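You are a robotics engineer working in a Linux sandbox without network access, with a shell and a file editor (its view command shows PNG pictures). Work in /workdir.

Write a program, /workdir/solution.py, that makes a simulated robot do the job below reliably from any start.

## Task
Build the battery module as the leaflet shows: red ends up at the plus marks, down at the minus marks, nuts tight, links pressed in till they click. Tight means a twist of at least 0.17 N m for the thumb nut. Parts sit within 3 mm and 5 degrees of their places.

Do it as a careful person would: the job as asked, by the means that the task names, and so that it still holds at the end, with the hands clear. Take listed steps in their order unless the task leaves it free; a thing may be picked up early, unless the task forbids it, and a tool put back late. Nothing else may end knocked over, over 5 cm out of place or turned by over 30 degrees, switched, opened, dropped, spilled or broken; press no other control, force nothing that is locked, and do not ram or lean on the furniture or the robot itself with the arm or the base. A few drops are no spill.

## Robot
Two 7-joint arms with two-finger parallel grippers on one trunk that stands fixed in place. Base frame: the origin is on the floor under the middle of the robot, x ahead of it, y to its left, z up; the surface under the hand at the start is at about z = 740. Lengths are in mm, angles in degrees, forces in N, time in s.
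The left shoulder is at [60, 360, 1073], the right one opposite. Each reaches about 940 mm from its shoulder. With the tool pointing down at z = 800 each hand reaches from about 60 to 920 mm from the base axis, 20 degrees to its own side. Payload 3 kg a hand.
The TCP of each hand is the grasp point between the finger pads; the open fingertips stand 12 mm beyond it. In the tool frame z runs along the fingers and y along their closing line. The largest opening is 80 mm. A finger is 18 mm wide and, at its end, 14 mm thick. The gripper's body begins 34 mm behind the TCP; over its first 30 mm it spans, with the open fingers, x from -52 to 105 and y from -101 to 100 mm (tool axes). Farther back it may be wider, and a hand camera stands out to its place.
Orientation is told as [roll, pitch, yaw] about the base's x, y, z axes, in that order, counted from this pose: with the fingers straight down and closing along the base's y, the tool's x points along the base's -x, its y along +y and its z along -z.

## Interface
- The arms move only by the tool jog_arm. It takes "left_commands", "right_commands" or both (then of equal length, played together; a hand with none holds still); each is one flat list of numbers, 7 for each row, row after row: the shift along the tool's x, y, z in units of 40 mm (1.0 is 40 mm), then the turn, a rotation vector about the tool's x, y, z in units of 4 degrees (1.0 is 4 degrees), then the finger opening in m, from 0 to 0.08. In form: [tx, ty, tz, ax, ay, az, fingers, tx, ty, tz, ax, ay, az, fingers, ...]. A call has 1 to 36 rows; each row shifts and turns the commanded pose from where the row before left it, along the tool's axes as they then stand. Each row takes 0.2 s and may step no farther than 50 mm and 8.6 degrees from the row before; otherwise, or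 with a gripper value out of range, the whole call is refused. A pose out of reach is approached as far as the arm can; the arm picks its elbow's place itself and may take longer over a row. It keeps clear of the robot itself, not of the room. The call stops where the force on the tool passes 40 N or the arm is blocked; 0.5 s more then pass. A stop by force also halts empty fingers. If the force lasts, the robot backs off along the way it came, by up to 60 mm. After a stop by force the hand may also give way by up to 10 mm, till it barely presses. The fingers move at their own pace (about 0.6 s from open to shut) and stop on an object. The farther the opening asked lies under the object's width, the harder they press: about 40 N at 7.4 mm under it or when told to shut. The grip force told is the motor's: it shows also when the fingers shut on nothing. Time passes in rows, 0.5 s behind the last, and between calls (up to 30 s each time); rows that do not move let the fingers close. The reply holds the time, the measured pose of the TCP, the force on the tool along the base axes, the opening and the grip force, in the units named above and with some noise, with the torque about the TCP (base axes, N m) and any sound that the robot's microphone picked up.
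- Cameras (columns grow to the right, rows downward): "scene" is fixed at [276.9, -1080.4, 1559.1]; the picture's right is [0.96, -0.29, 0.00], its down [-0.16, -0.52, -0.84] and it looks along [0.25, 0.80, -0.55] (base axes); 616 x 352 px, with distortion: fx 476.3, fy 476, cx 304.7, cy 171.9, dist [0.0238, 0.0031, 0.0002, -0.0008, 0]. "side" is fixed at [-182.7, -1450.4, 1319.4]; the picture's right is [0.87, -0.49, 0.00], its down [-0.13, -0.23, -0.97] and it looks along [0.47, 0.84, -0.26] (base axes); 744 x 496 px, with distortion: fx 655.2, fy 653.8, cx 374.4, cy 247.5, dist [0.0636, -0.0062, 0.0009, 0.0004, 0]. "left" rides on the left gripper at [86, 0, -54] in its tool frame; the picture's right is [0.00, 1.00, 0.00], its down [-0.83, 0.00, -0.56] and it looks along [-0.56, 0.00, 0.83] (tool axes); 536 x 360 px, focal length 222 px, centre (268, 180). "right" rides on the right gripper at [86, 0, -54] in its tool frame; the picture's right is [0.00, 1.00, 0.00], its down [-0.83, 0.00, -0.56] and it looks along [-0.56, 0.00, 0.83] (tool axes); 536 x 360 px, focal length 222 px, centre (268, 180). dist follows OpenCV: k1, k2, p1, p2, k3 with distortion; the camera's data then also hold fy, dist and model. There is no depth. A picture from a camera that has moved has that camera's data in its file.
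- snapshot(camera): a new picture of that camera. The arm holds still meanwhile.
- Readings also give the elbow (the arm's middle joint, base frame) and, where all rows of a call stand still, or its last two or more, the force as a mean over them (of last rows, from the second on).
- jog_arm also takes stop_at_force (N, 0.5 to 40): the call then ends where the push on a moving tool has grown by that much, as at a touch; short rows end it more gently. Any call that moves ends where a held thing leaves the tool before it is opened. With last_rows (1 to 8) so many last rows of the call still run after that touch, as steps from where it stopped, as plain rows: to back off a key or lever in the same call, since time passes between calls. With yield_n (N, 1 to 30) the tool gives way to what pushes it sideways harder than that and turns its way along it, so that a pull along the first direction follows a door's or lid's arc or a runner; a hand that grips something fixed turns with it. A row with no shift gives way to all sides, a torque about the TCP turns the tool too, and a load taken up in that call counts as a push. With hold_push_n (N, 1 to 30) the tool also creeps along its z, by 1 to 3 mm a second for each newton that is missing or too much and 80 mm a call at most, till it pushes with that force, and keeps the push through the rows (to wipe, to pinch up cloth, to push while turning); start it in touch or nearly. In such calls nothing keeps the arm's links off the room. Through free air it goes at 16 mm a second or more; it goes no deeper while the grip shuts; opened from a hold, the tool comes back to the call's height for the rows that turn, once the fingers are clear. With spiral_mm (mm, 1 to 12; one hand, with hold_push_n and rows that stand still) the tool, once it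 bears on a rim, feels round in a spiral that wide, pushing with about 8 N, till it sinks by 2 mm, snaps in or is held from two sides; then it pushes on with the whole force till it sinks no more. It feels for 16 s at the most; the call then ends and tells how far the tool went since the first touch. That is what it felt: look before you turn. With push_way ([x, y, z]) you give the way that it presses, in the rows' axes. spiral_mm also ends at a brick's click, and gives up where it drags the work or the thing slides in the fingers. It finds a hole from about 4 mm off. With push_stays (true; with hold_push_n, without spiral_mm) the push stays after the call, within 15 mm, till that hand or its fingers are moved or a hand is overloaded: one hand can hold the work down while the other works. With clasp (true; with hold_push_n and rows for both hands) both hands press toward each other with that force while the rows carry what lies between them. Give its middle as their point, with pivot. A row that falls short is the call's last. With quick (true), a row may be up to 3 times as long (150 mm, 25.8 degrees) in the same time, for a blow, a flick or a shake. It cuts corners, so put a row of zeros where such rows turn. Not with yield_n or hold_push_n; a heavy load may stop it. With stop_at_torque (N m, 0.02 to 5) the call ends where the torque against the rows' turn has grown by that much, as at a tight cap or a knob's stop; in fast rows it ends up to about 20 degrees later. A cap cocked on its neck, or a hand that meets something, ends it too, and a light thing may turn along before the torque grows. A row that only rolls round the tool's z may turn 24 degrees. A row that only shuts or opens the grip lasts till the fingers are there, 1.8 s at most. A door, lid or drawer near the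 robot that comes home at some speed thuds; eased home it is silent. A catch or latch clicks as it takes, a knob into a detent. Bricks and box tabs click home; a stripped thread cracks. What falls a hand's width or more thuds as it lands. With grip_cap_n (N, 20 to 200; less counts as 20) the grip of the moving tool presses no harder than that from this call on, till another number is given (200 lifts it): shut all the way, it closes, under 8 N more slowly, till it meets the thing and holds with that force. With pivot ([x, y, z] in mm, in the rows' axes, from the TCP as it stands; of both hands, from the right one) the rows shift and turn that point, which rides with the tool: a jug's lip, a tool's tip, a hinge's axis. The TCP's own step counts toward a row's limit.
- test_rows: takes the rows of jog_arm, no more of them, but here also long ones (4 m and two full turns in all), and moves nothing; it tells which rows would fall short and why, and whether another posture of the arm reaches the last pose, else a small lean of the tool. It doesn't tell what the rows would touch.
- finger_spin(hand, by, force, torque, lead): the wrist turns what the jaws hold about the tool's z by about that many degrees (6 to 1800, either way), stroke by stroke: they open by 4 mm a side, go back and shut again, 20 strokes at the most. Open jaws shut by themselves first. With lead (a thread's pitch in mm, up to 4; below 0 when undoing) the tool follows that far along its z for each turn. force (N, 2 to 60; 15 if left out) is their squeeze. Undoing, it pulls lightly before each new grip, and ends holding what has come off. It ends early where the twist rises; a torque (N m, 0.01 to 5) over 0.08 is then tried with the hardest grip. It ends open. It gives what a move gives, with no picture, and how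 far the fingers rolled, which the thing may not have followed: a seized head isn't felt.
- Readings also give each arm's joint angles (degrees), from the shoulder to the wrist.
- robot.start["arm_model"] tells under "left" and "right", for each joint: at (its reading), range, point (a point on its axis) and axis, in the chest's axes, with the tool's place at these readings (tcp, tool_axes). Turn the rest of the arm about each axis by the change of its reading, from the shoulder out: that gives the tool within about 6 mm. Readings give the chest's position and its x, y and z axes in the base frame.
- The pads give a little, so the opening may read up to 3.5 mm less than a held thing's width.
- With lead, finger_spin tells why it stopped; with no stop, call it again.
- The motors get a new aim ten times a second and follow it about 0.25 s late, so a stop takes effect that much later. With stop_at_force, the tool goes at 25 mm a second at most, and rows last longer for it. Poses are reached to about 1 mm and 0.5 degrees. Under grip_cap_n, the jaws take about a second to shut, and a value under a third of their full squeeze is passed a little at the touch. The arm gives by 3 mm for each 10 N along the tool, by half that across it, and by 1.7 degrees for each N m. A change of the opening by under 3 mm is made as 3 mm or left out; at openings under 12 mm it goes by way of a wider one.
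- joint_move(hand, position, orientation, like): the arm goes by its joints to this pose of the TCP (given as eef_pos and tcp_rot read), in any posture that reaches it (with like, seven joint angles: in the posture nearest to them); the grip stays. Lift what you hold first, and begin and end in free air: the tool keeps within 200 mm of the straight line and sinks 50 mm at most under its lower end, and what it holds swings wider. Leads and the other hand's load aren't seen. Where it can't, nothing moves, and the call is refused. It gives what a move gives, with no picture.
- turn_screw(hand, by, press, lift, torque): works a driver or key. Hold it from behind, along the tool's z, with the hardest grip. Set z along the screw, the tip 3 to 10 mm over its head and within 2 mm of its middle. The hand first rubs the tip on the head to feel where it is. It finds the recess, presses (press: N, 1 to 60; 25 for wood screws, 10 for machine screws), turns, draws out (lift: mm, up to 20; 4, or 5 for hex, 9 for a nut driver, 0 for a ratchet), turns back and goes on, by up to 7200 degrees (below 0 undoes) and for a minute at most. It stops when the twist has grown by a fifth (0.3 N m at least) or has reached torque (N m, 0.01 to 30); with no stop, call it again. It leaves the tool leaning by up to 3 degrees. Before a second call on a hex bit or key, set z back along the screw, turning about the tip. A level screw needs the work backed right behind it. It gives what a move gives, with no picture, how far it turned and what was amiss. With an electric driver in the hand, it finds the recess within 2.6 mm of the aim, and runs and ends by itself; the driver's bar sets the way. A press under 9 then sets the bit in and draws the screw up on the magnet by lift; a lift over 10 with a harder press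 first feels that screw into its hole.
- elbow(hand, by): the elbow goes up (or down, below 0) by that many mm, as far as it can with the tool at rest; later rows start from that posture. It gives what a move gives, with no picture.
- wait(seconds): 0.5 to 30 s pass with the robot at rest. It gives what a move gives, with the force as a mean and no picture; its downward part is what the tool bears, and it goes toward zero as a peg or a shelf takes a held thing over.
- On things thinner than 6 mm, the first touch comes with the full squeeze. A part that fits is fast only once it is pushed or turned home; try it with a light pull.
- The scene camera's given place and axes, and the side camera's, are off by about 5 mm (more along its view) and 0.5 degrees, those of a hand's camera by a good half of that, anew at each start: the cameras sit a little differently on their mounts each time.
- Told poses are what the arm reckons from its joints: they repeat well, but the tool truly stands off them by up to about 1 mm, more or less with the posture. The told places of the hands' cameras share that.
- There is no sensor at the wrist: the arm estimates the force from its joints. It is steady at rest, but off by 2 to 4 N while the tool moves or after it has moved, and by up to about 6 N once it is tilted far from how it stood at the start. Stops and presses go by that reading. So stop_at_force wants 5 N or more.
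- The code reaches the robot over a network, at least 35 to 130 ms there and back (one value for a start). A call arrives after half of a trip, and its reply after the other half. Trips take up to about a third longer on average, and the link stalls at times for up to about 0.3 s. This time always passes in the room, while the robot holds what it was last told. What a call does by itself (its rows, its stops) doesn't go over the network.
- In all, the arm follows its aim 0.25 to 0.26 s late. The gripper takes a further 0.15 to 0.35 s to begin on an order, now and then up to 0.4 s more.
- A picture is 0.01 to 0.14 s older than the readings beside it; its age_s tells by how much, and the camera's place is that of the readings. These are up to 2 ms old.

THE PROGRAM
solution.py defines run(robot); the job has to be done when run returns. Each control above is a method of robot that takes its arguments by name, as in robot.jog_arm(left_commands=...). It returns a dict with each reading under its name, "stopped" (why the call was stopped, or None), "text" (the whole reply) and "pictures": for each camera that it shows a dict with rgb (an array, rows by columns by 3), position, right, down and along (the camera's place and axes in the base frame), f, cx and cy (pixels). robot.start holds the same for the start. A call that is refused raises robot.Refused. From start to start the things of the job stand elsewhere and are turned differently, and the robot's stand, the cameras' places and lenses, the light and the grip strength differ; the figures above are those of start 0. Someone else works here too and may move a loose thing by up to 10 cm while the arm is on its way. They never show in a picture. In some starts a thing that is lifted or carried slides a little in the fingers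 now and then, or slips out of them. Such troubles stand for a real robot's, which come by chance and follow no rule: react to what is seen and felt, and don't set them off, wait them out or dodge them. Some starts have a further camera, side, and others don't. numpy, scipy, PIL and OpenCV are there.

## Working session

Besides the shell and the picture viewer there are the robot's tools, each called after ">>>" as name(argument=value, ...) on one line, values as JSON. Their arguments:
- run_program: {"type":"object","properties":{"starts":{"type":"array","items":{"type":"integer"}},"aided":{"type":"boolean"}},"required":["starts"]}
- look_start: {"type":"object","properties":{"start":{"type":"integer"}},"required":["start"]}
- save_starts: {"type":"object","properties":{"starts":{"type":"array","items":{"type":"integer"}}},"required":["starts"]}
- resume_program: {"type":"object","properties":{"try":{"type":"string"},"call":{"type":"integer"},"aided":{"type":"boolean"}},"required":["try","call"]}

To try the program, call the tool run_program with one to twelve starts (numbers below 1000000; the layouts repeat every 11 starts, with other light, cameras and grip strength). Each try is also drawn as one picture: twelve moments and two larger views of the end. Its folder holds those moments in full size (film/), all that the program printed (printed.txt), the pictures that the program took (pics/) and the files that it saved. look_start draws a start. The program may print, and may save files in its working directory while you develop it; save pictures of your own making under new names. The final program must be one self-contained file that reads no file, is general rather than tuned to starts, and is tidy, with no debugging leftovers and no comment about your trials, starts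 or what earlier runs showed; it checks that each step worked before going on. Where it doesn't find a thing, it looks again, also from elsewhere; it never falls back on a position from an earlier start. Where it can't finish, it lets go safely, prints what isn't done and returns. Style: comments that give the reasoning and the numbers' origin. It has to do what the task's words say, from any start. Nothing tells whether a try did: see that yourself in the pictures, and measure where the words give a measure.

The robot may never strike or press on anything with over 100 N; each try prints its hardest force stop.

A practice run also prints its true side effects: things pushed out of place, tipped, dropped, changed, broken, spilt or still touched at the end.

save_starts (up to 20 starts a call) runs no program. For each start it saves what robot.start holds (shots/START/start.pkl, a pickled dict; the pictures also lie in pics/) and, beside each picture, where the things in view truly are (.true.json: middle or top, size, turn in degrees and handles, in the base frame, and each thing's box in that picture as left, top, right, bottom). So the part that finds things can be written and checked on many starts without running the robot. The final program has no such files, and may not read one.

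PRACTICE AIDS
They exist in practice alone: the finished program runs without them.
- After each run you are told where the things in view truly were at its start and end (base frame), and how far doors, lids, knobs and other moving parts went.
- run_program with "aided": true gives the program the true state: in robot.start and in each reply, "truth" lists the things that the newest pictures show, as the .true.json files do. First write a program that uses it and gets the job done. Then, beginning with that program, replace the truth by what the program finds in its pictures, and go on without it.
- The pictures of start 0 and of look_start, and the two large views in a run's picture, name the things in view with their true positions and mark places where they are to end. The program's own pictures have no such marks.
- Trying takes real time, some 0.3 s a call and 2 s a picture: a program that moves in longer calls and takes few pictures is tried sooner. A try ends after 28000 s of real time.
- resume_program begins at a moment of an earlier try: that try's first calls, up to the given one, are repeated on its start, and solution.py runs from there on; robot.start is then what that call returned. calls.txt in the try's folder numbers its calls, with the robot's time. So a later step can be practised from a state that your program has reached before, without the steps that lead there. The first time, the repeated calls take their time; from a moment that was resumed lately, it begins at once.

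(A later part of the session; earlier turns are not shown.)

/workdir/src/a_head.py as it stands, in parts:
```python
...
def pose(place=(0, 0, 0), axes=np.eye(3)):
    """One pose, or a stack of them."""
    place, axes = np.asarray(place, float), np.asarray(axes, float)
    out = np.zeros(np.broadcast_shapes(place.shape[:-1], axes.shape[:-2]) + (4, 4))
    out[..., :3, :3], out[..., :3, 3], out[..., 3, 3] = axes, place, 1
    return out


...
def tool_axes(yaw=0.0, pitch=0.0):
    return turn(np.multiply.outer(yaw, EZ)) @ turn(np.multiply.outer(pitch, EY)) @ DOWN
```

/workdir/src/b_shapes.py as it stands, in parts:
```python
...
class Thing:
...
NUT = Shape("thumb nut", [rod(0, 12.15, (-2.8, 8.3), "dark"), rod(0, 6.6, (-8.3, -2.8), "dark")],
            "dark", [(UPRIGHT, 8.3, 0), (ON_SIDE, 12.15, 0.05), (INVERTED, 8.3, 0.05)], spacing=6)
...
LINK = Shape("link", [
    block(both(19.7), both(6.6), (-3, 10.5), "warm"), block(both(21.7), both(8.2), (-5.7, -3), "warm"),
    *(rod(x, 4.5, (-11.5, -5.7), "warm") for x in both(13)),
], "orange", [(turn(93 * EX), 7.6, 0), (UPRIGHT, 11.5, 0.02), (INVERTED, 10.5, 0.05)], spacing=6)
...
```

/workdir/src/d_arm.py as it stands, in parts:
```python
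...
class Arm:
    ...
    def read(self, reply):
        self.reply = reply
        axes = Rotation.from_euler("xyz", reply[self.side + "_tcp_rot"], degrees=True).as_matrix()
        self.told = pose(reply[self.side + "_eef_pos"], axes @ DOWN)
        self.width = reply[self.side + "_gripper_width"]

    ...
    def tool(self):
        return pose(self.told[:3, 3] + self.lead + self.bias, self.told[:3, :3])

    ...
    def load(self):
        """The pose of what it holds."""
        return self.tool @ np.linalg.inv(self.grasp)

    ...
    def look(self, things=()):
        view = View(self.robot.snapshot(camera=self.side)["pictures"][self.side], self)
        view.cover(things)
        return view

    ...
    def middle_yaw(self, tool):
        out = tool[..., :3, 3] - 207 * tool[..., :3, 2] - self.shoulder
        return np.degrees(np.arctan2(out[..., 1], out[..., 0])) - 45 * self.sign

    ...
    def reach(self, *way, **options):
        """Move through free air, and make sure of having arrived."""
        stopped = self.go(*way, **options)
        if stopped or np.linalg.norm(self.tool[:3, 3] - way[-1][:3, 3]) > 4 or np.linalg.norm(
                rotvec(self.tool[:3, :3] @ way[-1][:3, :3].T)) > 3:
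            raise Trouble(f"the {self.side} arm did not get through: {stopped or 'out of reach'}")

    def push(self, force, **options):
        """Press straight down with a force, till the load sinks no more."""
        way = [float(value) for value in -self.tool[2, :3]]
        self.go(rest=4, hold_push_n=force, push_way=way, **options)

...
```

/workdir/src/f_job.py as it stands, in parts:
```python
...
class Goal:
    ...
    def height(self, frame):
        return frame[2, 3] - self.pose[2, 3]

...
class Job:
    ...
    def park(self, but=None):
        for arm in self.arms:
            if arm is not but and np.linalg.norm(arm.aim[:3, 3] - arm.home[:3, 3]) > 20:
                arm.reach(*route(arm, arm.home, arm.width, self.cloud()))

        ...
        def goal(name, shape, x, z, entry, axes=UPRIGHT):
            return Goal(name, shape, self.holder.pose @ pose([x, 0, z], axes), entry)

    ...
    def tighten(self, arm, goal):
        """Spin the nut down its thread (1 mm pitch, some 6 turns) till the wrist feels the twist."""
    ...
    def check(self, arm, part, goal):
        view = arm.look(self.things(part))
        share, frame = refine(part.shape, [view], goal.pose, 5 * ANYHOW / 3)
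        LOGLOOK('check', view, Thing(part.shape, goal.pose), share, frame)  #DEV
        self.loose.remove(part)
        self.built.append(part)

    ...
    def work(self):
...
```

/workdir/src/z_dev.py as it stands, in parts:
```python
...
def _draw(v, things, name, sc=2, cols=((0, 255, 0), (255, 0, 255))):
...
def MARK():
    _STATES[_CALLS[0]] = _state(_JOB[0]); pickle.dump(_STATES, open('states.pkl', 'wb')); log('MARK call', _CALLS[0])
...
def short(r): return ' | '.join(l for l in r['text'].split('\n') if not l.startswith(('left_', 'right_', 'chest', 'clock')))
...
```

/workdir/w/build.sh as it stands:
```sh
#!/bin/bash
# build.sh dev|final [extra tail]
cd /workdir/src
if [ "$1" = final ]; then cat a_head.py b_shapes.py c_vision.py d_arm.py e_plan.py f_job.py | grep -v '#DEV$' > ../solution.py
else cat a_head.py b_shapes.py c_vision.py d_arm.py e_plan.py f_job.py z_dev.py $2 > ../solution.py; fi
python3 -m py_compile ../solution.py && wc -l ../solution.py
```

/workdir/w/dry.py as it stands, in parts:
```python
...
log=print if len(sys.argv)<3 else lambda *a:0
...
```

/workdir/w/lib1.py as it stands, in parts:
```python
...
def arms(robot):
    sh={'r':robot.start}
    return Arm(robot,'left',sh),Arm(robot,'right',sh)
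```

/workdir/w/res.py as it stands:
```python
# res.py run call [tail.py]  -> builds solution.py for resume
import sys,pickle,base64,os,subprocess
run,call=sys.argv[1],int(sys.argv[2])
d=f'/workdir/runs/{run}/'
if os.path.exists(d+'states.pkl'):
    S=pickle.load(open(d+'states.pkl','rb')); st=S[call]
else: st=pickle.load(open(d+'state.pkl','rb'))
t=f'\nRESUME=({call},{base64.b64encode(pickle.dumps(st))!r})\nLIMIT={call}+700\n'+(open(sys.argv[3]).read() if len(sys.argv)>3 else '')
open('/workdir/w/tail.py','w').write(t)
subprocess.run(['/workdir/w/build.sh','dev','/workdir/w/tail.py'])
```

```bash
cd /workdir; cat > w/x2.py <<'EOF'
def _row(arm, az=0, n=1, rest=3, tz=0, **k):
    rows=[0,0,tz/40/n,0,0,az/4/n,arm.opening/1000]*n+[0,0,0,0,0,0,arm.opening/1000]*rest
    r=arm.robot.jog_arm(**{arm.side+'_commands':rows},**k); arm.read(r); s=arm.side
    log('   row az',az,'tz',tz,'z %.2f'%arm.tool[2,3],'yaw',r[s+'_tcp_rot'][2],'M',r[s+'_moment'],'F',r[s+'_ft_force'],'w',arm.width,r[s+'_finger_force'],short(r)[:150])
    return r
_NT=[0]
def TIGHT(job, arm, goal):
    _NT[0]+=1
    arm.reach(pose([*goal.pose[:2,3],goal.pose[2,3]+9],tool_axes(arm.middle_yaw(arm.aim)+60)))
    _row(arm); _draw(arm.look(),[],'x')
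    arm.opening=0; _row(arm,rest=8); _row(arm)
    if _NT[0]==1:
        for i in range(16): _row(arm,0.5)
        for i in range(12): _row(arm,2)
        for i in range(18):
            r=_row(arm,6,2)
            if 'crack' in r['text']: break
    else:
        for i in range(12): _row(arm,-0.5)
        for i in range(8): _row(arm,-2)
        for i in range(10): _row(arm,2)
        _row(arm,20,20,stop_at_torque=0.3); _row(arm)
    arm.opening=36; _row(arm,rest=6); arm.aim=arm.tool
def PRESS(job, arm, goal):
    _draw(arm.look(),[(Thing(LINK,arm.load),0)],'x')
    for f in (6,10,14,18,22,26,30):
        arm.push(f); log('  pushed',f,'left %.2f'%goal.height(arm.load))
        if 'click' in arm.reply['text']: break
    _draw(arm.look(),[(Thing(LINK,arm.load),0)],'x')
def resumed(job):
    arm=job.arms[1]; arm.part=Thing(NUT,arm.load); goal=job.goals[0]; log(goal.name)
    part=job.tighten(arm,goal); job.check(arm,part,goal); job.goals.pop(0); MARK()
    job.work(); job.park()
EOF
python3 w/res.py 010_start9 194 w/x2.py
export OMP_NUM_THREADS=1 OPENBLAS_NUM_THREADS=1; (python3 w/dry.py 0 1 2 3 4 5 6 7 8 9 10 > w/l1.txt 2>&1 &)
```

```text
1569 ../solution.py
```

>>> resume_program(try="010_start9", call=194, aided=true)

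```text
start 9: the program ran to its end; ended at 930 s after 204 calls; force stops 0; side effects: none; picture: runs/012_start9/film.png
truly, at the start (base frame, mm): lithium cell middle [753.0, -6.0, 775.0], turned -2.0 degrees; lithium cell middle [584.0, 77.0, 775.0], turned 101.0 degrees; lithium cell middle [590.0, 193.0, 780.0], turned -90.0 degrees; lithium cell middle [700.0, 277.0, 780.0], turned -90.0 degrees; lithium cell middle [414.0, 210.0, 775.0], turned -47.0 degrees; lithium cell middle [700.0, 193.0, 780.0], turned -90.0 degrees; top frame middle [486.0, -19.0, 747.0], turned 104.0 degrees; thumb nut middle [447.0, -174.0, 748.0], turned -41.0 degrees; thumb nut middle [757.0, -336.0, 748.0], turned -152.0 degrees; cell link middle [595.0, -256.0, 748.0], turned 54.0 degrees; cell link middle [632.0, -174.0, 748.0], turned -153.0 degrees; cell link middle [754.0, -146.0, 748.0], turned 156.0 degrees
truly, at the end (base frame, mm): 
left thumb nut: the thumb nut slipped out of the fingers
link 1-2: no room to take the link
link 1-2: no room to take the link
link 1-2: no room to take the link
link 1-2: no room to take the link
```

```bash
cd /workdir; grep -v cand runs/012_start9/log.txt | cut -c1-230 | head -150; cat w/l1.txt | grep -E '==|!!'
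```

```text
   0.0 right thumb nut
 308.8     TEXT finger_spin fingers rolled: 720.0 | strokes: 5
 308.8   spun [669.94 -97.   847.37] -89.99999999999999
 309.5     go r [669.4 -97.5 847.4] [  0.   0. -90.] miss [ 0.2  0.   0.   0.  -0.4 -0. ] w 38.1 F [-0.  0. -1.]   
 359.9     TEXT finger_spin fingers rolled: 720.0 | strokes: 5
 359.9   spun [670.34 -97.3  845.37] -90.20104720419691
 360.7     go r [670.  -97.2 847.7] [  0.   0. -90.] miss [ 0.8  0.3  0.6 -0.  -0.1  0. ] w 37.8 F [-0.  1. -1.]   
 411.6     TEXT finger_spin fingers rolled: 720.0 | strokes: 5
 411.6   spun [670.04 -97.   845.57] -91.1
 412.4     go r [669.4 -97.5 847.4] [  0.  -0. -91.] miss [ 0.2  0.   0.3 -0.1 -0.1  0. ] w 37.8 F [-1.  0. -0.]   
 433.6     TEXT finger_spin fingers rolled: 2.0 | strokes: 2 | stopped: the twist at the wrist rose to the torque asked for
 433.6   spun [669.74 -97.8  847.37] 74.4
 435.6     go r [669.3 -97.7 847.1] [ -0.   0. 128.] miss [ 0.1 -0.2 -0.  -0.1 -0.2  0.3] w 37.8 F [-1. -2.  0.]   
 435.6    row az 0 tz 0 z 847.27 yaw 128.3 M [0.16, -0.16, 0.21] F [-1.2, -1.6, 0.2] w 37.8 0.0 right joints allow a turn about the tool's z of: [250.0, -130.0]
 435.6    row az 0 tz 0 z 847.27 yaw 128.4 M [0.14, -0.32, 0.14] F [-1.0, -1.0, 1.9] w 23.8 29.9 right joints allow a turn about the tool's z of: [250.0, -130.0]
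 435.6    row az 0 tz 0 z 847.27 yaw 128.4 M [0.17, -0.35, 0.12] F [-0.8, -0.9, 1.7] w 23.8 30.3 right joints allow a turn about the tool's z of: [250.0, -130.0]
 435.6    row az 0.5 tz 0 z 847.17 yaw 128.1 M [-0.09, -0.08, 0.2] F [2.1, -2.2, 0.7] w 23.8 29.8 right joints allow a turn about the tool's z of: [250.0, -130.0]
 435.6    row az 0.5 tz 0 z 847.17 yaw 127.8 M [-0.04, -0.32, 0.26] F [5.5, 0.8, 0.3] w 24.1 30.1 right joints allow a turn about the tool's z of: [250.0, -130.0]
 435.6    row az 0.5 tz 0 z 847.17 yaw 127.3 M [-0.01, -0.19, 0.28] F [-2.7, -3.1, 2.6] w 24.1 30.4 right joints allow a turn about the tool's z of: [250.0, -130.0]
 435.6    row az 0.5 tz 0 z 847.17 yaw 126.8 M [-0.08, -0.05, 0.22] F [4.0, 1.8, 0.3] w 24.1 29.9 right joints allow a turn about the tool's z of: [250.0, -130.0]
 435.6    row az 0.5 tz 0 z 847.17 yaw 126.2 M [-0.04, -0.32, 0.15] F [1.2, 0.5, 0.3] w 24.1 30.2 right joints allow a turn about the tool's z of: [250.0, -140.0]
 435.6    row az 0.5 tz 0 z 847.17 yaw 125.8 M [-0.02, -0.33, 0.22] F [3.0, 2.2, 0.5] w 24.1 30.3 right joints allow a turn about the tool's z of: [250.0, -140.0]
 435.6    row az 0.5 tz 0 z 847.17 yaw 125.0 M [-0.03, -0.11, 0.24] F [2.7, 1.1, 0.7] w 24.1 29.8 right joints allow a turn about the tool's z of: [250.0, -140.0]
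 435.6    row az 0.5 tz 0 z 847.17 yaw 124.7 M [0.02, -0.1, 0.21] F [3.0, 1.5, 0.4] w 24.1 30.2 right joints allow a turn about the tool's z of: [250.0, -140.0]
 435.6    row az 0.5 tz 0 z 847.17 yaw 124.3 M [0.19, -0.41, 0.27] F [2.6, 1.9, 0.6] w 24.1 30.4 right joints allow a turn about the tool's z of: [250.0, -140.0]
 435.6    row az 0.5 tz 0 z 847.07 yaw 123.5 M [-0.14, 0.05, 0.29] F [4.4, 2.3, 0.3] w 24.1 30.2 right joints allow a turn about the tool's z of: [250.0, -140.0]
 435.6    row az 0.5 tz 0 z 847.07 yaw 123.4 M [-0.07, 0.04, 0.23] F [3.0, 1.1, 0.8] w 24.1 30.1 right joints allow a turn about the tool's z of: [250.0, -140.0]
 435.6    row az 0.5 tz 0 z 847.07 yaw 122.7 M [0.0, -0.18, 0.27] F [1.9, 1.4, 0.8] w 24.1 30.8 right joints allow a turn about the tool's z of: [250.0, -140.0]
 435.6    row az 0.5 tz 0 z 847.07 yaw 122.4 M [-0.07, -0.14, 0.31] F [4.8, 3.4, 0.8] w 24.1 30.3 right joints allow a turn about the tool's z of: [240.0, -140.0]
 435.6    row az 0.5 tz 0 z 847.07 yaw 121.6 M [0.11, -0.29, 0.23] F [1.9, 1.7, 1.0] w 24.1 30.5 right joints allow a turn about the tool's z of: [240.0, -140.0]
 435.6    row az 0.5 tz 0 z 847.07 yaw 121.3 M [0.08, -0.29, 0.21] F [3.1, 2.0, 0.6] w 24.1 29.6 right joints allow a turn about the tool's z of: [240.0, -140.0]
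 435.6    row az 0.5 tz 0 z 847.07 yaw 120.8 M [0.13, -0.21, 0.31] F [1.6, 0.9, 1.4] w 24.1 30.2 right joints allow a turn about the tool's z of: [240.0, -140.0]
 435.6    row az 2 tz 0 z 847.07 yaw 118.7 M [-0.1, -0.09, 0.16] F [4.5, 3.6, 0.2] w 24.1 30.2 right joints allow a turn about the tool's z of: [240.0, -140.0]
 435.6    row az 2 tz 0 z 847.07 yaw 116.8 M [0.02, -0.1, 0.02] F [4.3, 3.5, 0.3] w 24.1 30.4 right joints allow a turn about the tool's z of: [240.0, -140.0]
 435.6    row az 2 tz 0 z 847.17 yaw 114.6 M [0.05, 0.06, 0.01] F [5.6, 4.5, 0.3] w 24.1 30.2 right joints allow a turn about the tool's z of: [240.0, -150.0]
 435.6    row az 2 tz 0 z 847.07 yaw 112.7 M [-0.08, 0.24, 0.1] F [6.0, 5.7, 0.2] w 24.1 30.0 right joints allow a turn about the tool's z of: [240.0, -150.0]
 435.6    row az 2 tz 0 z 847.07 yaw 110.7 M [0.03, 0.04, 0.03] F [1.2, 4.3, -0.2] w 24.1 29.9 right joints allow a turn about the tool's z of: [230.0, -150.0]
 435.6    row az 2 tz 0 z 847.17 yaw 108.5 M [-0.05, -0.14, -0.03] F [3.1, 4.3, -0.4] w 24.1 29.6 right joints allow a turn about the tool's z of: [230.0, -150.0]
 435.6    row az 2 tz 0 z 847.17 yaw 106.5 M [-0.28, -0.02, 0.04] F [3.7, 4.1, -0.6] w 23.8 30.3 right joints allow a turn about the tool's z of: [230.0, -150.0]
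 435.6    row az 2 tz 0 z 847.07 yaw 104.3 M [-0.2, 0.1, -0.11] F [4.2, 3.7, -0.1] w 23.8 29.6 right joints allow a turn about the tool's z of: [230.0, -160.0]
 435.6    row az 2 tz 0 z 847.07 yaw 102.4 M [-0.2, -0.17, -0.07] F [1.2, 1.9, -0.2] w 23.8 30.2 right joints allow a turn about the tool's z of: [230.0, -160.0]
 435.6    row az 2 tz 0 z 847.17 yaw 100.6 M [-0.23, 0.12, 0.05] F [6.1, 1.6, -0.4] w 23.5 29.6 right joints allow a turn about the tool's z of: [220.0, -160.0]
 435.6    row az 2 tz 0 z 847.17 yaw 98.7 M [-0.07, 0.26, 0.14] F [4.2, 2.5, -1.0] w 23.8 30.4 right joints allow a turn about the tool's z of: [220.0, -160.0]
 435.6    row az 2 tz 0 z 847.17 yaw 96.9 M [0.06, -0.03, 0.19] F [1.5, 2.8, 0.1] w 23.8 30.4 right joints allow a turn about the tool's z of: [220.0, -160.0]
 435.6    row az 6 tz 0 z 847.17 yaw 90.7 M [-0.15, 0.07, 0.22] F [2.1, 2.2, 1.4] w 23.8 29.8 right joints allow a turn about the tool's z of: [210.0, -170.0]
 435.6    row az 6 tz 0 z 847.27 yaw 84.6 M [-0.09, -0.25, 0.03] F [1.1, -1.2, 1.9] w 24.1 30.0 right joints allow a turn about the tool's z of: [210.0, -180.0]
 435.6    row az 6 tz 0 z 847.27 yaw 78.7 M [0.15, -0.08, 0.1] F [4.8, 0.4, 0.3] w 24.1 29.9 right joints allow a turn about the tool's z of: [200.0, -180.0]
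 435.6    row az 6 tz 0 z 847.17 yaw 72.5 M [0.02, -0.01, -0.18] F [3.1, -0.7, 0.3] w 23.8 30.2 right joints allow a turn about the tool's z of: [200.0, -190.0]
 435.6    row az 6 tz 0 z 847.17 yaw 66.6 M [0.24, -0.22, 0.19] F [2.1, -0.4, 0.7] w 23.5 30.1 right joints allow a turn about the tool's z of: [190.0, -190.0]
 435.6    row az 6 tz 0 z 847.07 yaw 60.9 M [-0.08, -0.47, 0.31] F [1.7, -2.3, 1.1] w 23.8 29.5 right joints allow a turn about the tool's z of: [180.0, -200.0]
 435.6    row az 6 tz 0 z 847.17 yaw 54.9 M [-0.01, 0.0, 0.31] F [1.2, -1.7, 0.5] w 24.1 30.2 right joints allow a turn about the tool's z of: [180.0, -210.0]
 435.6    row az 6 tz 0 z 847.27 yaw 48.7 M [0.09, 0.04, 0.16] F [1.9, 0.1, 1.2] w 24.1 29.9 right joints allow a turn about the tool's z of: [170.0, -210.0]
 435.6    row az 6 tz 0 z 847.27 yaw 42.4 M [0.05, -0.01, 0.0] F [0.0, -0.8, 0.5] w 24.1 30.2 right joints allow a turn about the tool's z of: [170.0, -220.0]
 435.6    row az 6 tz 0 z 847.27 yaw 36.4 M [0.05, -0.11, 0.04] F [-2.3, -0.7, 0.5] w 23.8 30.1 right joints allow a turn about the tool's z of: [160.0, -220.0]
 435.6    row az 6 tz 0 z 847.27 yaw 31.0 M [-0.2, -0.09, 0.45] F [-1.2, -1.2, 0.3] w 23.8 30.0 right joints allow a turn about the tool's z of: [150.0, -230.0]
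 435.6    row az 6 tz 0 z 847.17 yaw 24.7 M [0.21, -0.19, 0.13] F [-1.5, -1.6, -0.3] w 24.1 29.9 right joints allow a turn about the tool's z of: [150.0, -240.0]
 435.6    row az 6 tz 0 z 847.17 yaw 18.8 M [-0.17, -0.1, 0.01] F [-0.1, 1.1, -0.2] w 24.1 30.4 right joints allow a turn about the tool's z of: [140.0, -240.0]
 435.6    row az 6 tz 0 z 847.17 yaw 12.6 M [0.05, -0.13, -0.06] F [-0.3, -0.7, -0.3] w 24.1 30.1 right joints allow a turn about the tool's z of: [140.0, -250.0]
 435.6    row az 6 tz 0 z 847.17 yaw 6.4 M [0.08, -0.16, 0.03] F [-1.6, -0.7, -0.3] w 23.8 30.0 right joints allow a turn about the tool's z of: [130.0, -250.0]
 435.6    row az 6 tz 0 z 847.17 yaw 0.8 M [-0.06, 0.01, 0.13] F [-1.8, -0.8, 1.4] w 23.8 29.7 right joints allow a turn about the tool's z of: [120.0, -260.0]
 435.6    row az 6 tz 0 z 847.17 yaw -5.3 M [0.44, -0.08, 0.24] F [0.9, -0.9, -0.6] w 24.1 29.8 right joints allow a turn about the tool's z of: [120.0, -270.0]
 435.6    row az 6 tz 0 z 847.17 yaw -11.3 M [0.3, -0.04, 0.07] F [0.7, -2.4, -1.4] w 24.1 29.9 right joints allow a turn about the tool's z of: [110.0, -270.0]
 435.6    row az 0 tz 0 z 847.17 yaw -11.8 M [0.14, -0.03, -0.11] F [0.4, -2.4, -1.0] w 36.1 0.1 right joints allow a turn about the tool's z of: [110.0, -270.0]
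 510.0     go r [669.6 -97.2 887.3] [  0.  -0. -12.] miss [-0.2 -0.3  0.1  0.  -0.   0. ] w 36.1 F [-1. -1. -1.]   
 510.0   check#2 thumb nut q 0.93 [669.6 -96.8 837.8] tilt 0.8 yaw 90.1 moved [ 0.3  0.7 -0.3]
 510.0 MARK call 255
 510.0 MARK call 255
 514.1     go r [ 446.6 -166.7  807.3] [ 0. 58. 92.] miss [ 0.2 -1.   0.3 -0.  -0.   0.1] w 40.3 F [-2.  1. -0.]   
 514.1   close#3 thumb nut q 0.76 [ 446.8 -172.5  748.3] tilt 0.0 yaw 172.8 moved [ 0.   2.2 -3.9]
 514.1   move right thumb nut pick [ 446.8 -172.5  756.3] lean 0 yaw 98 open 40.3 -> SEAT [668.6  98.4 847.5] lean 1 yaw 180
 517.0     go r [ 446.5 -173.1  801.7] [ 0.  0. 98.] miss [-0.3 -0.6  0.4 -0.1 -0.   0.1] w 40.3 F [ 0. -0.  0.]   
 517.0   close#4 thumb nut q 0.92 [ 447.  -173.8  748.3] tilt 0.0 yaw 172.7 moved [ 0.2 -1.3 -0. ]
 517.0   move right thumb nut pick [ 447.  -173.8  756.3] lean 0 yaw 98 open 40.3 -> SEAT [668.6  98.4 847.5] lean 1 yaw 180
 518.1     go r [ 447.1 -173.8  801.9] [ 0.  0. 98.] miss [ 0.1  0.   0.6 -0.1 -0.   0.2] w 40.3 F [0. 0. 1.]   
 519.7     go r [ 447.  -173.7  776.5] [ 0.  0. 98.] miss [ 0.   0.1  0.2 -0.1 -0.   0.2] w 40.3 F [-0. -1.  3.] {'stop_at_force': 10}  
 521.2     go r [ 446.9 -174.   756. ] [ 0.  0. 98.] miss [-0.1 -0.2 -0.3 -0.1 -0.   0.1] w 40.3 F [-3. -1.  1.] {'stop_at_force': 10}  
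 522.5     go r [ 446.9 -174.   756. ] [ 0.  0. 97.] miss [-0.  -0.1 -0.2 -0.  -0.  -0.4] w 23.8 F [-2. -1.  2.]   
 524.9     go r [544.5 -54.5 880.2] [ -0.  -0. 134.] miss [-124.3 -152.9    2.     0.1    1.1  -45.9] w 0.0 F [-1. -1. -0.]  stopped in row 9 (right hand): the held thing left the tool; the comma ['heard: thud']
 524.9 TROUBLE the thumb nut slipped out of the fingers
 529.0     go r [ 539.5 -330.1  999.6] [ 0. 10. -0.] miss [-0.5 -0.1 -0.4  0.2 -0.  -0.2] w 79.8 F [-1.  0. -1.]   
 530.9     go r [ 760.  -329.9  980. ] [-0. 10. -0.] miss [ 0.   0.1 -0.  -0.2  0.1 -0.1] w 79.8 F [-1.  2.  0.]   
 532.9     go r [659.4 -90.1 980.6] [-0. 10. -0.] miss [-0.6 -0.1  0.6 -0.2 -0.1 -0.1] w 79.8 F [-2. -0.  1.]   
 535.6     go r [ 400.5 -430.  1048.5] [ 0. -0.  0.] miss [ 0.5  0.  -1.5  0.4 -0.2  0.3] w 79.8 F [0. 0. 1.]   
 537.9     go l [ 539.7  329.9 1001. ] [-0. 10.  0.] miss [-0.3 -0.1  1.  -0.2 -0.1  0. ] w 80.1 F [ 1. -0. -1.]   
 539.7     go l [759.6 330.3 979.4] [ 0. 10.  0.] miss [-0.4  0.3 -0.6  0.2  0.   0.1] w 80.1 F [-0. -0.  1.]   
 541.9     go l [660.7  90.7 980.4] [ 0. 10.  0.] miss [ 0.7  0.7  0.4  0.1 -0.1  0.1] w 80.1 F [1. 1. 1.]   
 541.9   found holder [670.    1.2 740. ] tilt 0.7 yaw 90.1
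 541.9   found leaflet [825.7 -68.4 739.6] tilt 90.0 yaw -7.9
 541.9   found rack [698.9 235.7 739.8] tilt 0.3 yaw 90.0
 541.9   found rack [589.5 236.  739.8] tilt 0.1 yaw -90.0
 541.9   found cell [669.3  65.8 789.5] tilt 0.7 yaw 90.1
 541.9   found cell [669.5  13.8 789.1] tilt 0.7 yaw 90.1
 541.9   found cell [669.6 -38.2 788.7] tilt 0.7 yaw 90.1
 541.9   found cell [669.4  39.8 789.3] tilt 179.3 yaw 90.1
 541.9   found cell [669.5 -12.2 788.9] tilt 179.3 yaw 90.1
 541.9   found cell [669.7 -64.2 788.5] tilt 179.3 yaw 90.1
 541.9   found top frame [669.2   0.6 820. ] tilt 0.7 yaw 90.1
 541.9   found thumb nut [669.2 -97.5 838.1] tilt 0.7 yaw 90.1
 541.9   found link [ 631.9 -173.2  747.6] tilt 93.2 yaw -152.5
 541.9   found link [ 754.4 -144.2  747.5] tilt 92.7 yaw 156.5
 541.9   found thumb nut [ 459.5 -161.6  748.2] tilt 0.3 yaw -76.7
 564.1     go l [420.2 150.8 980.1] [-0. -0.  0.] miss [ 0.2  0.8  0.1 -0.1 -0.2 -0. ] w 80.1 F [ 1. -1.  1.]   
 566.7     go l [639.9 150.4 929.6] [ -0.  -0. -70.] miss [-0.1  0.4 -0.4 -0.1  0.1 -0. ] w 80.1 F [ 0. -0.  1.]   
 571.0     go l [699.1 259.5 929.8] [ 0.  0. 60.] miss [-0.9 -0.5 -0.2 -0.3  0.3  0.2] w 80.1 F [ 1. -1. -1.]   
 573.5     go l [620.8 470.  979.9] [ 0. 10.  0.] miss [ 0.8 -0.  -0.1  0.2  0.1 -0. ] w 80.1 F [ 0. -1.  1.]   
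 575.4     go l [ 399.3  429.9 1048.7] [-0. -0. -0.] miss [-0.7 -0.1 -1.3 -0.1 -0.4 -0.1] w 80.1 F [ 2.  0. -0.]   
 577.5     go r [ 420.6 -150.2  979.2] [-0.  0.  0.] miss [ 0.6 -0.2 -0.8 -0.2  0.1  0. ] w 79.8 F [-2. -1. -0.]   
 580.2     go r [ 640.7 -151.   930.2] [ 0.  0. 70.] miss [ 0.7 -1.   0.2 -0.   0.2 -0.1] w 79.8 F [-1. -1.  0.]   
 584.4     go r [ 700.  -259.5  930.4] [  0.  -0. -60.] miss [ 0.   0.5  0.4 -0.  -0.4  0. ] w 79.8 F [ 0.  0. -0.]   
 587.0     go r [ 619.8 -470.5  980.1] [ 0. 10. -0.] miss [-0.2 -0.5  0.1  0.1 -0.2 -0.1] w 79.8 F [-1. -0. -0.]   
 587.0   found holder [670.    1.2 740. ] tilt 0.7 yaw 90.1
 587.0   found leaflet [825.7 -68.4 739.6] tilt 90.0 yaw -7.9
 587.0   found rack [698.7 235.9 739.2] tilt 0.5 yaw -89.8
 587.0   found rack [589.6 235.8 739.1] tilt 0.3 yaw 90.0
 587.0   found cell [669.3  65.8 789.5] tilt 0.7 yaw 90.1
 587.0   found cell [669.5  13.8 789.1] tilt 0.7 yaw 90.1
 587.0   found cell [669.6 -38.2 788.7] tilt 0.7 yaw 90.1
 587.0   found cell [669.4  39.8 789.3] tilt 179.3 yaw 90.1
 587.0   found cell [669.5 -12.2 788.9] tilt 179.3 yaw 90.1
 587.0   found cell [669.7 -64.2 788.5] tilt 179.3 yaw 90.1
 587.0   found top frame [669.2   0.6 820. ] tilt 0.7 yaw 90.1
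 587.0   found thumb nut [669.2 -97.5 838.1] tilt 0.7 yaw 90.1
 587.0   found link [ 595.7 -256.2  747.6] tilt 93.0 yaw 54.4
 587.0   found link [ 632.  -172.9  747.7] tilt 92.9 yaw -152.4
 587.0   found link [ 754.5 -144.2  747.6] tilt 92.9 yaw 156.3
 587.0   found thumb nut [ 459.6 -161.2  748.2] tilt 0.2 yaw -33.7
 587.0 MARK call 297
 609.6     go r [ 458.8 -161.6  801.1] [-0.  0. -4.] miss [-0.8 -0.4 -0.1 -0.1  0.1  0. ] w 40.6 F [-1.  1.  0.]   
 609.6   close#25 thumb nut q 0.92 [ 458.8 -161.2  748.3] tilt 0.0 yaw -34.7 moved [-0.9  0.   0.1]
 609.6   move right thumb nut pick [ 458.8 -161.2  756.3] lean 0 yaw -5 open 40.3 -> SEAT [668.6  98.4 847.5] lean 1 yaw 180
 610.6     go r [ 458.6 -161.6  801.1] [ 0.  0. -5.] miss [-0.1 -0.4 -0.2  0.  -0.  -0. ] w 40.6 F [-2.  0.  0.]   
 612.1     go r [ 458.5 -161.   776.2] [ 0.  0. -5.] miss [-0.2  0.2 -0.1  0.  -0.   0.1] w 40.6 F [-0. -0.  1.] {'stop_at_force': 10}  
 613.5     go r [ 458.4 -161.3  755.8] [ 0.  0. -5.] miss [-0.3 -0.1 -0.5  0.  -0.   0.1] w 40.6 F [-1. -1.  1.] {'stop_at_force': 10}  
 614.8     go r [ 458.4 -161.2  755.8] [ 0.  0. -5.] miss [-0.2  0.1 -0.3  0.  -0.   0. ] w 24.1 F [-1. -1.  1.]   
 621.6     go r [669.2  98.5 878.5] [ -0.   0. 180.] miss [ 0.3  0.1  0.5 -0.   0.1 -0.1] w 24.1 F [-1. -1.  1.]   
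 621.6   load#26 thumb nut share 1.00 shift(tool) [-0.94 -0.04  1.03] turn [ 0.01 -0.8   0.  ]
 622.7     go r [669.2  98.4 874.2] [  -0.    1. -180.] miss [ 0.3  0.   0.2 -0.   0.   0.3] w 24.1 F [-1. -1.  1.]   
 623.6     go r [668.8  98.9 870.2] [  -0.    0. -180.] miss [-0.1  0.5  0.2 -0.   0.1  0.3] w 24.1 F [-1. -1. -1.]   
 624.6     go r [668.3  98.3 867.3] [ -0.   0. 180.] miss [-0.6 -0.1  0.3 -0.   0.1 -0.1] w 24.1 F [-1. -1.  0.]   
 626.6     go r [670.4  98.7 852.4] [ -0.   1. 180.] miss [ 1.5  0.3  8.4  0.1 -0.2 -0.2] w 23.8 F [2. 4. 2.] {'stop_at_force': 8} stopped in row 7 (right hand): the force on the tool changed by as muc 
 626.6   fit_in left thumb nut left 5.4 [1.46 0.3 ] 
 626.6 MARK call 311
 668.6     TEXT finger_spin fingers rolled: 720.0 | strokes: 5
 668.6   spun [668.74  99.1  850.37] -0.5989527639019627
 669.4     go r [668.5  98.3 849.7] [ 0.  0. -1.] miss [-0.2 -0.1 -0.7  0.1 -0.  -0. ] w 37.8 F [ 0. -0. -2.]   
 720.6     TEXT finger_spin fingers rolled: 720.0 | strokes: 5
 720.6   spun [670.04  98.8  847.67] -0.7986909917632374
 721.4     go r [669.3  98.4 848.8] [-0. -0. -1.] miss [ 0.6 -0.   0.3 -0.1 -0.1 -0. ] w 37.8 F [-1. -0. -2.]   
 771.7     TEXT finger_spin fingers rolled: 720.0 | strokes: 5
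 771.7   spun [670.14  98.9  846.47] -1.8020944339139078
== start 0
   !! link 1-2 no room to take the link [ 821.6 -191.   747.6]
   !! link 3-4 no room to take the link [ 821.6 -191.   747.6]
   !! link 5-6 no room to take the link [ 821.6 -191.   747.6]
== start 1
== start 2
   !! link 3-4 no room to take the link [ 730.  -127.3  747.6]
   !! link 5-6 no room to take the link [ 730.  -127.3  747.6]
== start 3
   !! link 1-2 no room to take the link [670.9 -56.4 747.8]
   !! link 3-4 no room to take the link [670.9 -56.4 747.8]
   !! link 5-6 no room to take the link [670.9 -56.4 747.8]
== start 4
== start 5
   !! link 1-2 no room to take the link [860.3  -1.9 747.5]
   !! link 3-4 no room to take the link [860.3  -1.9 747.5]
   !! link 5-6 no room to take the link [860.3  -1.9 747.5]
== start 6
   !! top frame no room to take the top frame [ 756.2 -191.9  747.2]
== start 7
   !! link 1-2 no room to take the link [ 758.8 -117.9  747.8]
   !! link 3-4 no room to take the link [ 758.8 -117.9  747.8]
   !! link 5-6 no room to take the link [ 758.8 -117.9  747.8]
== start 8
   !! link 3-4 no room to take the link [ 870.  -163.5  747.6]
== start 9
   !! link 1-2 no room to take the link [ 754.4 -144.   747.6]
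   !! link 3-4 no room to take the link [ 754.4 -144.   747.6]
   !! link 5-6 no room to take the link [ 754.4 -144.   747.6]
== start 10
```

```bash
cd /workdir; grep -v cand runs/012_start9/log.txt | sed 's/right joints allow.*//' | cut -c1-200 | sed -n 151,205p; sed -n 190,215p runs/012_start9/calls.txt; grep -rn truth w/e*.py | head
```

```text
 772.4     go r [668.2  99.1 848.4] [-0. -0. -2.] miss [-0.5  0.7 -0.1 -0.3 -0.1  0. ] w 37.8 F [-2. -1. -0.]   
 786.1     TEXT finger_spin fingers rolled: 12.0 | strokes: 2 | stopped: the twist at the wrist rose to the torque asked for
 786.1   spun [668.54  99.6  848.37] -28.69982546685327
 791.0     go r [668.3  99.2 848.2] [  0.   0. 142.] miss [-0.4  0.8 -0.3 -0.1 -0.1  0.3] w 37.8 F [-2. -0.  1.]   
 791.0    row az 0 tz 0 z 848.57 yaw 142.2 M [0.06, -0.06, 0.01] F [-2.1, -0.7, 1.0] w 37.8 0.0 
 791.0    row az 0 tz 0 z 848.67 yaw 142.3 M [-0.07, 0.0, 0.12] F [1.8, 3.7, 1.0] w 24.1 30.1 
 791.0    row az 0 tz 0 z 848.57 yaw 142.3 M [0.06, -0.02, 0.11] F [-1.6, -0.3, 2.8] w 24.1 29.9 
 791.0    row az -0.5 tz 0 z 848.57 yaw 142.8 M [0.1, -0.28, -0.02] F [-1.4, 2.5, 2.2] w 24.1 29.8 
 791.0    row az -0.5 tz 0 z 848.57 yaw 143.3 M [0.04, -0.13, -0.09] F [0.3, 1.8, 2.1] w 24.1 30.5 
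 791.0    row az -0.5 tz 0 z 848.57 yaw 143.8 M [-0.01, -0.11, -0.05] F [-0.5, 1.2, 2.4] w 24.1 29.7 
 791.0    row az -0.5 tz 0 z 848.57 yaw 144.3 M [-0.11, -0.04, -0.01] F [3.9, 6.1, 1.8] w 24.1 30.3 
 791.0    row az -0.5 tz 0 z 848.57 yaw 144.8 M [0.06, -0.28, 0.04] F [2.6, 4.8, 1.9] w 24.1 29.5 
 791.0    row az -0.5 tz 0 z 848.67 yaw 145.3 M [-0.29, -0.03, -0.01] F [3.0, 5.6, 1.7] w 23.8 29.8 
 791.0    row az -0.5 tz 0 z 848.57 yaw 145.9 M [-0.31, 0.05, -0.08] F [2.8, 5.1, 1.6] w 23.8 30.2 
 791.0    row az -0.5 tz 0 z 848.57 yaw 146.4 M [-0.25, 0.04, -0.04] F [3.3, 5.4, 1.5] w 23.8 30.3 
 791.0    row az -0.5 tz 0 z 848.57 yaw 146.5 M [-0.16, -0.03, -0.06] F [4.1, 6.6, 1.7] w 23.8 30.4 
 791.0    row az -0.5 tz 0 z 848.57 yaw 147.3 M [-0.23, 0.04, -0.14] F [3.4, 6.3, 1.2] w 23.8 30.4 
 791.0    row az -0.5 tz 0 z 848.57 yaw 147.9 M [-0.38, 0.14, -0.11] F [3.5, 5.9, 1.2] w 23.8 30.2 
 791.0    row az -0.5 tz 0 z 848.67 yaw 148.5 M [-0.24, 0.11, -0.24] F [0.7, 2.6, 1.0] w 23.8 30.3 
 791.0    row az -2 tz 0 z 848.67 yaw 150.1 M [0.02, -0.16, 0.04] F [1.0, 3.7, -0.2] w 23.8 30.6 
 791.0    row az -2 tz 0 z 848.67 yaw 152.2 M [-0.22, -0.08, -0.05] F [1.8, 3.6, 0.2] w 23.5 29.2 
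 791.0    row az -2 tz 0 z 848.77 yaw 154.1 M [0.18, -0.19, -0.09] F [1.0, 1.5, 0.4] w 23.5 29.9 
 791.0    row az -2 tz 0 z 848.77 yaw 155.9 M [0.18, -0.19, -0.07] F [1.7, 2.6, -0.2] w 23.5 30.3 
 791.0    row az -2 tz 0 z 848.77 yaw 158.1 M [-0.09, -0.02, -0.07] F [2.6, 4.8, 0.4] w 23.5 29.9 
 791.0    row az -2 tz 0 z 848.77 yaw 160.0 M [0.14, -0.18, -0.01] F [-2.9, -1.4, 1.5] w 23.5 30.2 
 791.0    row az -2 tz 0 z 848.77 yaw 162.1 M [-0.17, -0.2, -0.01] F [-1.4, -0.5, 0.4] w 23.5 30.0 
 791.0    row az -2 tz 0 z 848.77 yaw 164.0 M [0.02, -0.21, -0.04] F [-1.5, -0.8, 0.2] w 23.5 30.1 
 791.0    row az 2 tz 0 z 848.77 yaw 162.5 M [-0.07, -0.1, 0.09] F [-1.3, -0.1, -0.6] w 23.5 30.3 
 791.0    row az 2 tz 0 z 848.67 yaw 160.6 M [-0.12, -0.05, 0.14] F [-2.6, -1.9, 0.7] w 23.5 30.3 
 791.0    row az 2 tz 0 z 848.77 yaw 158.5 M [-0.02, -0.1, -0.01] F [-1.9, -1.6, 0.3] w 23.5 30.0 
 791.0    row az 2 tz 0 z 848.67 yaw 156.5 M [0.11, -0.23, 0.1] F [-2.4, -2.1, -0.7] w 23.5 29.4 
 791.0    row az 2 tz 0 z 848.67 yaw 154.4 M [-0.11, 0.04, 0.1] F [-0.8, -0.5, -0.7] w 23.5 30.0 
 791.0    row az 2 tz 0 z 848.67 yaw 152.6 M [0.26, -0.17, 0.16] F [0.5, 3.0, -0.6] w 23.8 30.2 
 791.0    row az 2 tz 0 z 848.67 yaw 150.8 M [-0.04, -0.04, 0.09] F [0.3, 3.2, -0.5] w 23.8 30.3 
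 791.0    row az 2 tz 0 z 848.77 yaw 148.5 M [0.38, -0.16, 0.15] F [0.6, 4.7, -0.5] w 23.8 30.4 
 791.0    row az 2 tz 0 z 848.67 yaw 146.9 M [0.08, -0.05, 0.25] F [0.2, 4.1, 0.5] w 23.8 30.2 
 791.0    row az 2 tz 0 z 848.67 yaw 144.9 M [0.17, -0.28, 0.17] F [1.3, 7.5, 0.6] w 23.8 30.2 
 791.0    row az 20 tz 0 z 848.77 yaw 124.4 M [0.14, -0.23, 0.08] F [1.0, 4.1, -0.4] w 24.1 29.7 
 791.0    row az 0 tz 0 z 848.77 yaw 124.3 M [-0.11, 0.07, 0.04] F [1.1, 3.3, -0.3] w 24.1 30.4 
 791.0    row az 0 tz 0 z 848.77 yaw 124.3 M [-0.02, -0.06, 0.07] F [-1.3, 0.0, -0.3] w 36.1 0.1 
 847.8     go r [668.5  98.9 888.3] [ -0.   0. 124.] miss [-0.8 -0.6 -0.5  0.1  0.1 -0. ] w 36.1 F [-1.  0. -1.]   
 847.8   check#28 thumb nut q 0.88 [670.2  98.5 838.4] tilt 0.8 yaw 90.2 moved [ 1.5  0.  -1.1]
 847.8 MARK call 358
 847.8 TROUBLE no room to take the link
 853.4     go r [ 539.9 -330.  1001.6] [-0. 10. -0.] miss [-0.1  0.   1.6 -0.1  0.  -0.1] w 80.1 F [-2.  0.  0.]   
 855.4     go r [ 759.8 -330.1  979.1] [-0. 10.  0.] miss [-0.2 -0.1 -0.9 -0.2  0.1  0.1] w 80.1 F [-2. -2. -1.]   
 857.5     go r [660.2 -90.7 979.9] [ 0. 10. -0.] miss [ 0.2 -0.7 -0.1  0.1  0.3 -0.1] w 80.1 F [-1.  1.  2.]   
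 860.9     go r [ 401.3 -430.2 1050.9] [0. 0. 0.] miss [ 1.3 -0.2  0.9  0.   0.   0.2] w 80.1 F [-2.  1. -0.]   
 862.5     go l [539.8 329.3 999.1] [-0. 10. -0.] miss [-0.2 -0.7 -0.9 -0.1  0.1 -0.1] w 80.1 F [1. 0. 0.]   
 864.3     go l [760.4 330.1 980. ] [-0. 10.  0.] miss [ 0.4  0.1  0.  -0.2  0.1  0. ] w 80.1 F [ 0. -1. -1.]   
 866.5     go l [660.6  90.  980.2] [-0. 10.  0.] miss [ 0.6 -0.   0.2 -0.2  0.   0. ] w 80.1 F [ 1.  0. -1.]   
 866.5   found holder [670.    1.2 740. ] tilt 0.7 yaw 90.1
 866.5   found leaflet [825.7 -68.4 739.6] tilt 90.0 yaw -7.9
 866.5   found rack [698.5 235.7 739.7] tilt 0.2 yaw 90.1
 866.5   found rack [589.5 235.7 740. ] tilt 0.5 yaw 90.1
190 262.7 s snapshot
191 263.7 s jog_arm
192 264.6 s jog_arm
193 265.6 s jog_arm
194 267.6 s jog_arm
195 308.8 s finger_spin
196 309.5 s jog_arm
197 359.9 s finger_spin
198 360.7 s jog_arm
199 411.6 s finger_spin
200 412.4 s jog_arm
201 433.6 s finger_spin
202 435.6 s jog_arm
203 436.9 s jog_arm
204 437.1 s snapshot
205 440.1 s jog_arm
206 441.5 s jog_arm
207 442.8 s jog_arm
208 444.2 s jog_arm
209 445.5 s jog_arm
210 446.9 s jog_arm
211 448.2 s jog_arm
212 449.5 s jog_arm
213 450.9 s jog_arm
214 452.2 s jog_arm
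215 453.6 s jog_arm
w/e2.py:37:        r=robot.test_rows(right_commands=rows); print({k:v for k,v in r.items() if k!='truth'})
```

View /workdir/runs/012_start9/film.png

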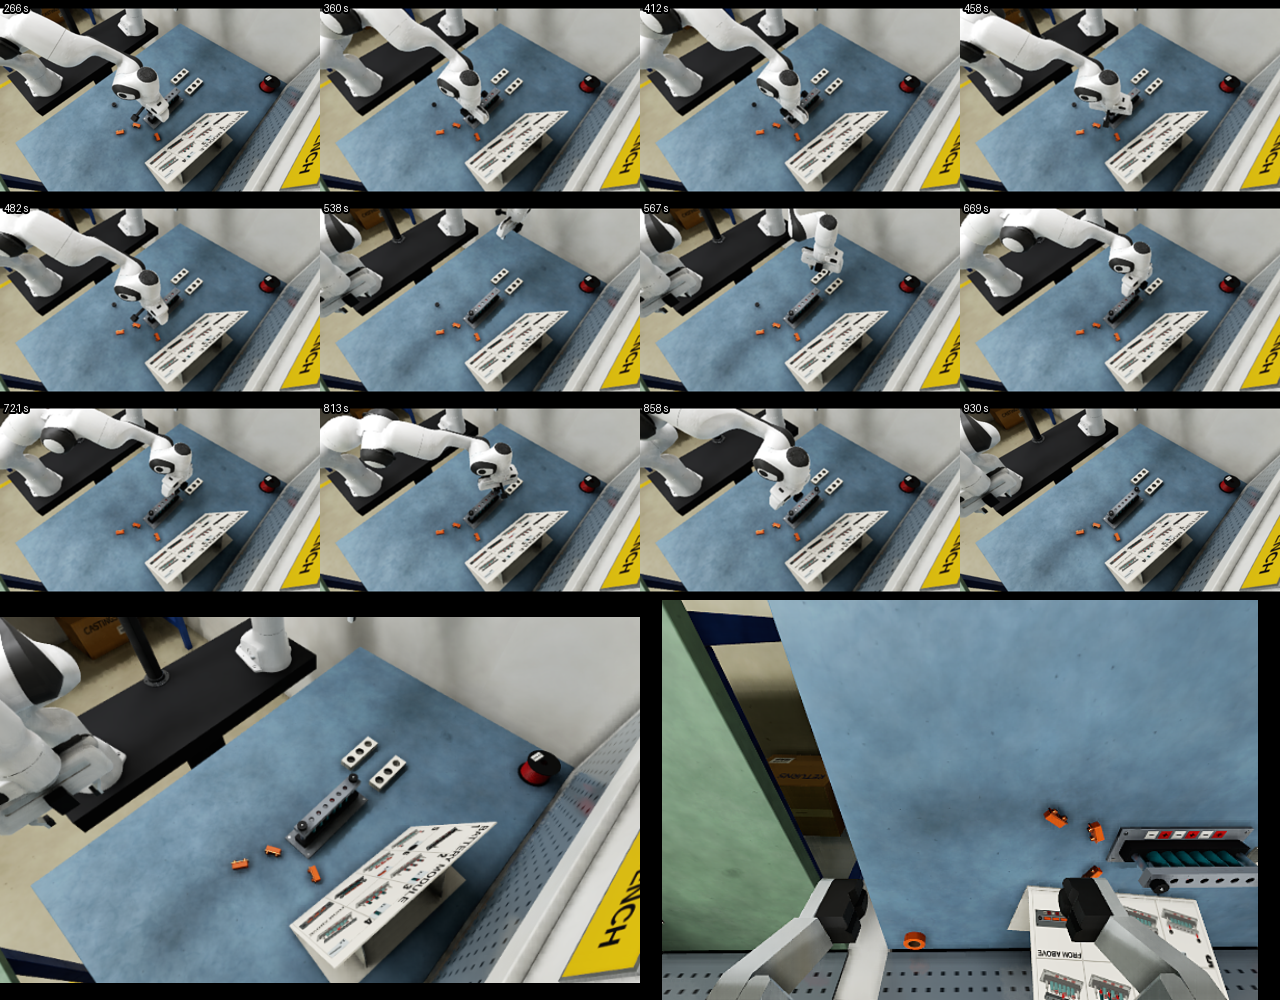

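```bash
cd /workdir; cat > w/x3.py <<'EOF'
def _row(arm, az=0, n=1, rest=2, tz=0, **k):
    rows=[0,0,tz/40/n,0,0,az/4/n,arm.opening/1000]*n+[0,0,0,0,0,0,arm.opening/1000]*rest
    r=arm.robot.jog_arm(**{arm.side+'_commands':rows},**k); arm.read(r); s=arm.side
    return r
def series(arm,tag,az,n):
    M=[];Y=[];W=[]
    for i in range(n):
        r=_row(arm,az); M.append(r['right_moment'][2]); Y.append(r['right_tcp_rot'][2]); W.append(arm.width)
        if 'heard' in r['text']: log(short(r))
    log(tag,'yaw',Y[0],Y[-1],'mean %.3f sd %.3f'%(np.mean(M),np.std(M))); log('    ',np.array(M)); log('    w',np.array(W))
def tr(robot,cam):
    r=robot.snapshot(camera=cam); log(cam,[(t['name'],{k:v for k,v in t.items() if k!='name'}) for t in r.get('truth',[]) if 'nut' in t['name']], len(r.get('truth',[])), list(r))
def resumed(job):
    arm=job.arms[1]; robot=job.robot; arm.opening=38
    log(len(robot.start.get('truth',[])))
    tr(robot,'scene'); tr(robot,'right')
    series(arm,'free +',3,20); series(arm,'free -',-3,20)
    arm.opening=0; _row(arm,rest=8); _draw(arm.look(),[],'x',3)
    series(arm,'grip +',3,20); _draw(arm.look(),[],'x',3); tr(robot,'scene')
    series(arm,'grip -',-3,20); _draw(arm.look(),[],'x',3); tr(robot,'scene')
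    series(arm,'grip +',3,20); _draw(arm.look(),[],'x',3); tr(robot,'scene')
    arm.opening=38; _row(arm,rest=8)
    for t in (0.2,0.3,0.4,0.6,1.0):
        r=robot.finger_spin(hand='right',by=200,force=15,torque=t,lead=1.0); arm.read(r); _draw(arm.look(),[],'x',3)
    r=robot.finger_spin(hand='right',by=90,force=60,torque=0.3); arm.read(r)
EOF
python3 - <<'EOF'
import pickle
S=pickle.load(open('/workdir/runs/012_start9/states.pkl','rb')); print(list(S))
S[202]=S[255]; pickle.dump(S,open('/workdir/runs/012_start9/states.pkl','wb'))
EOF
python3 w/res.py 012_start9 202 w/x3.py
```

```text
[255, 297, 311, 358, 371, 384, 397, 398]
1561 ../solution.py
```

>>> resume_program(try="012_start9", call=202, aided=true)

```text
start 9: the program ran to its end; ended at 685 s after 122 calls; force stops 0; side effects: none; picture: runs/013_start9/film.png
truly, at the start (base frame, mm): lithium cell middle [753.0, -6.0, 775.0], turned -2.0 degrees; lithium cell middle [584.0, 77.0, 775.0], turned 101.0 degrees; lithium cell middle [590.0, 193.0, 780.0], turned -90.0 degrees; lithium cell middle [700.0, 277.0, 780.0], turned -90.0 degrees; lithium cell middle [414.0, 210.0, 775.0], turned -47.0 degrees; lithium cell middle [700.0, 193.0, 780.0], turned -90.0 degrees; top frame middle [486.0, -19.0, 747.0], turned 104.0 degrees; thumb nut middle [447.0, -174.0, 748.0], turned -41.0 degrees; thumb nut middle [757.0, -336.0, 748.0], turned -152.0 degrees; cell link middle [595.0, -256.0, 748.0], turned 54.0 degrees; cell link middle [632.0, -174.0, 748.0], turned -153.0 degrees; cell link middle [754.0, -146.0, 748.0], turned 156.0 degrees
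truly, at the end (base frame, mm):
```

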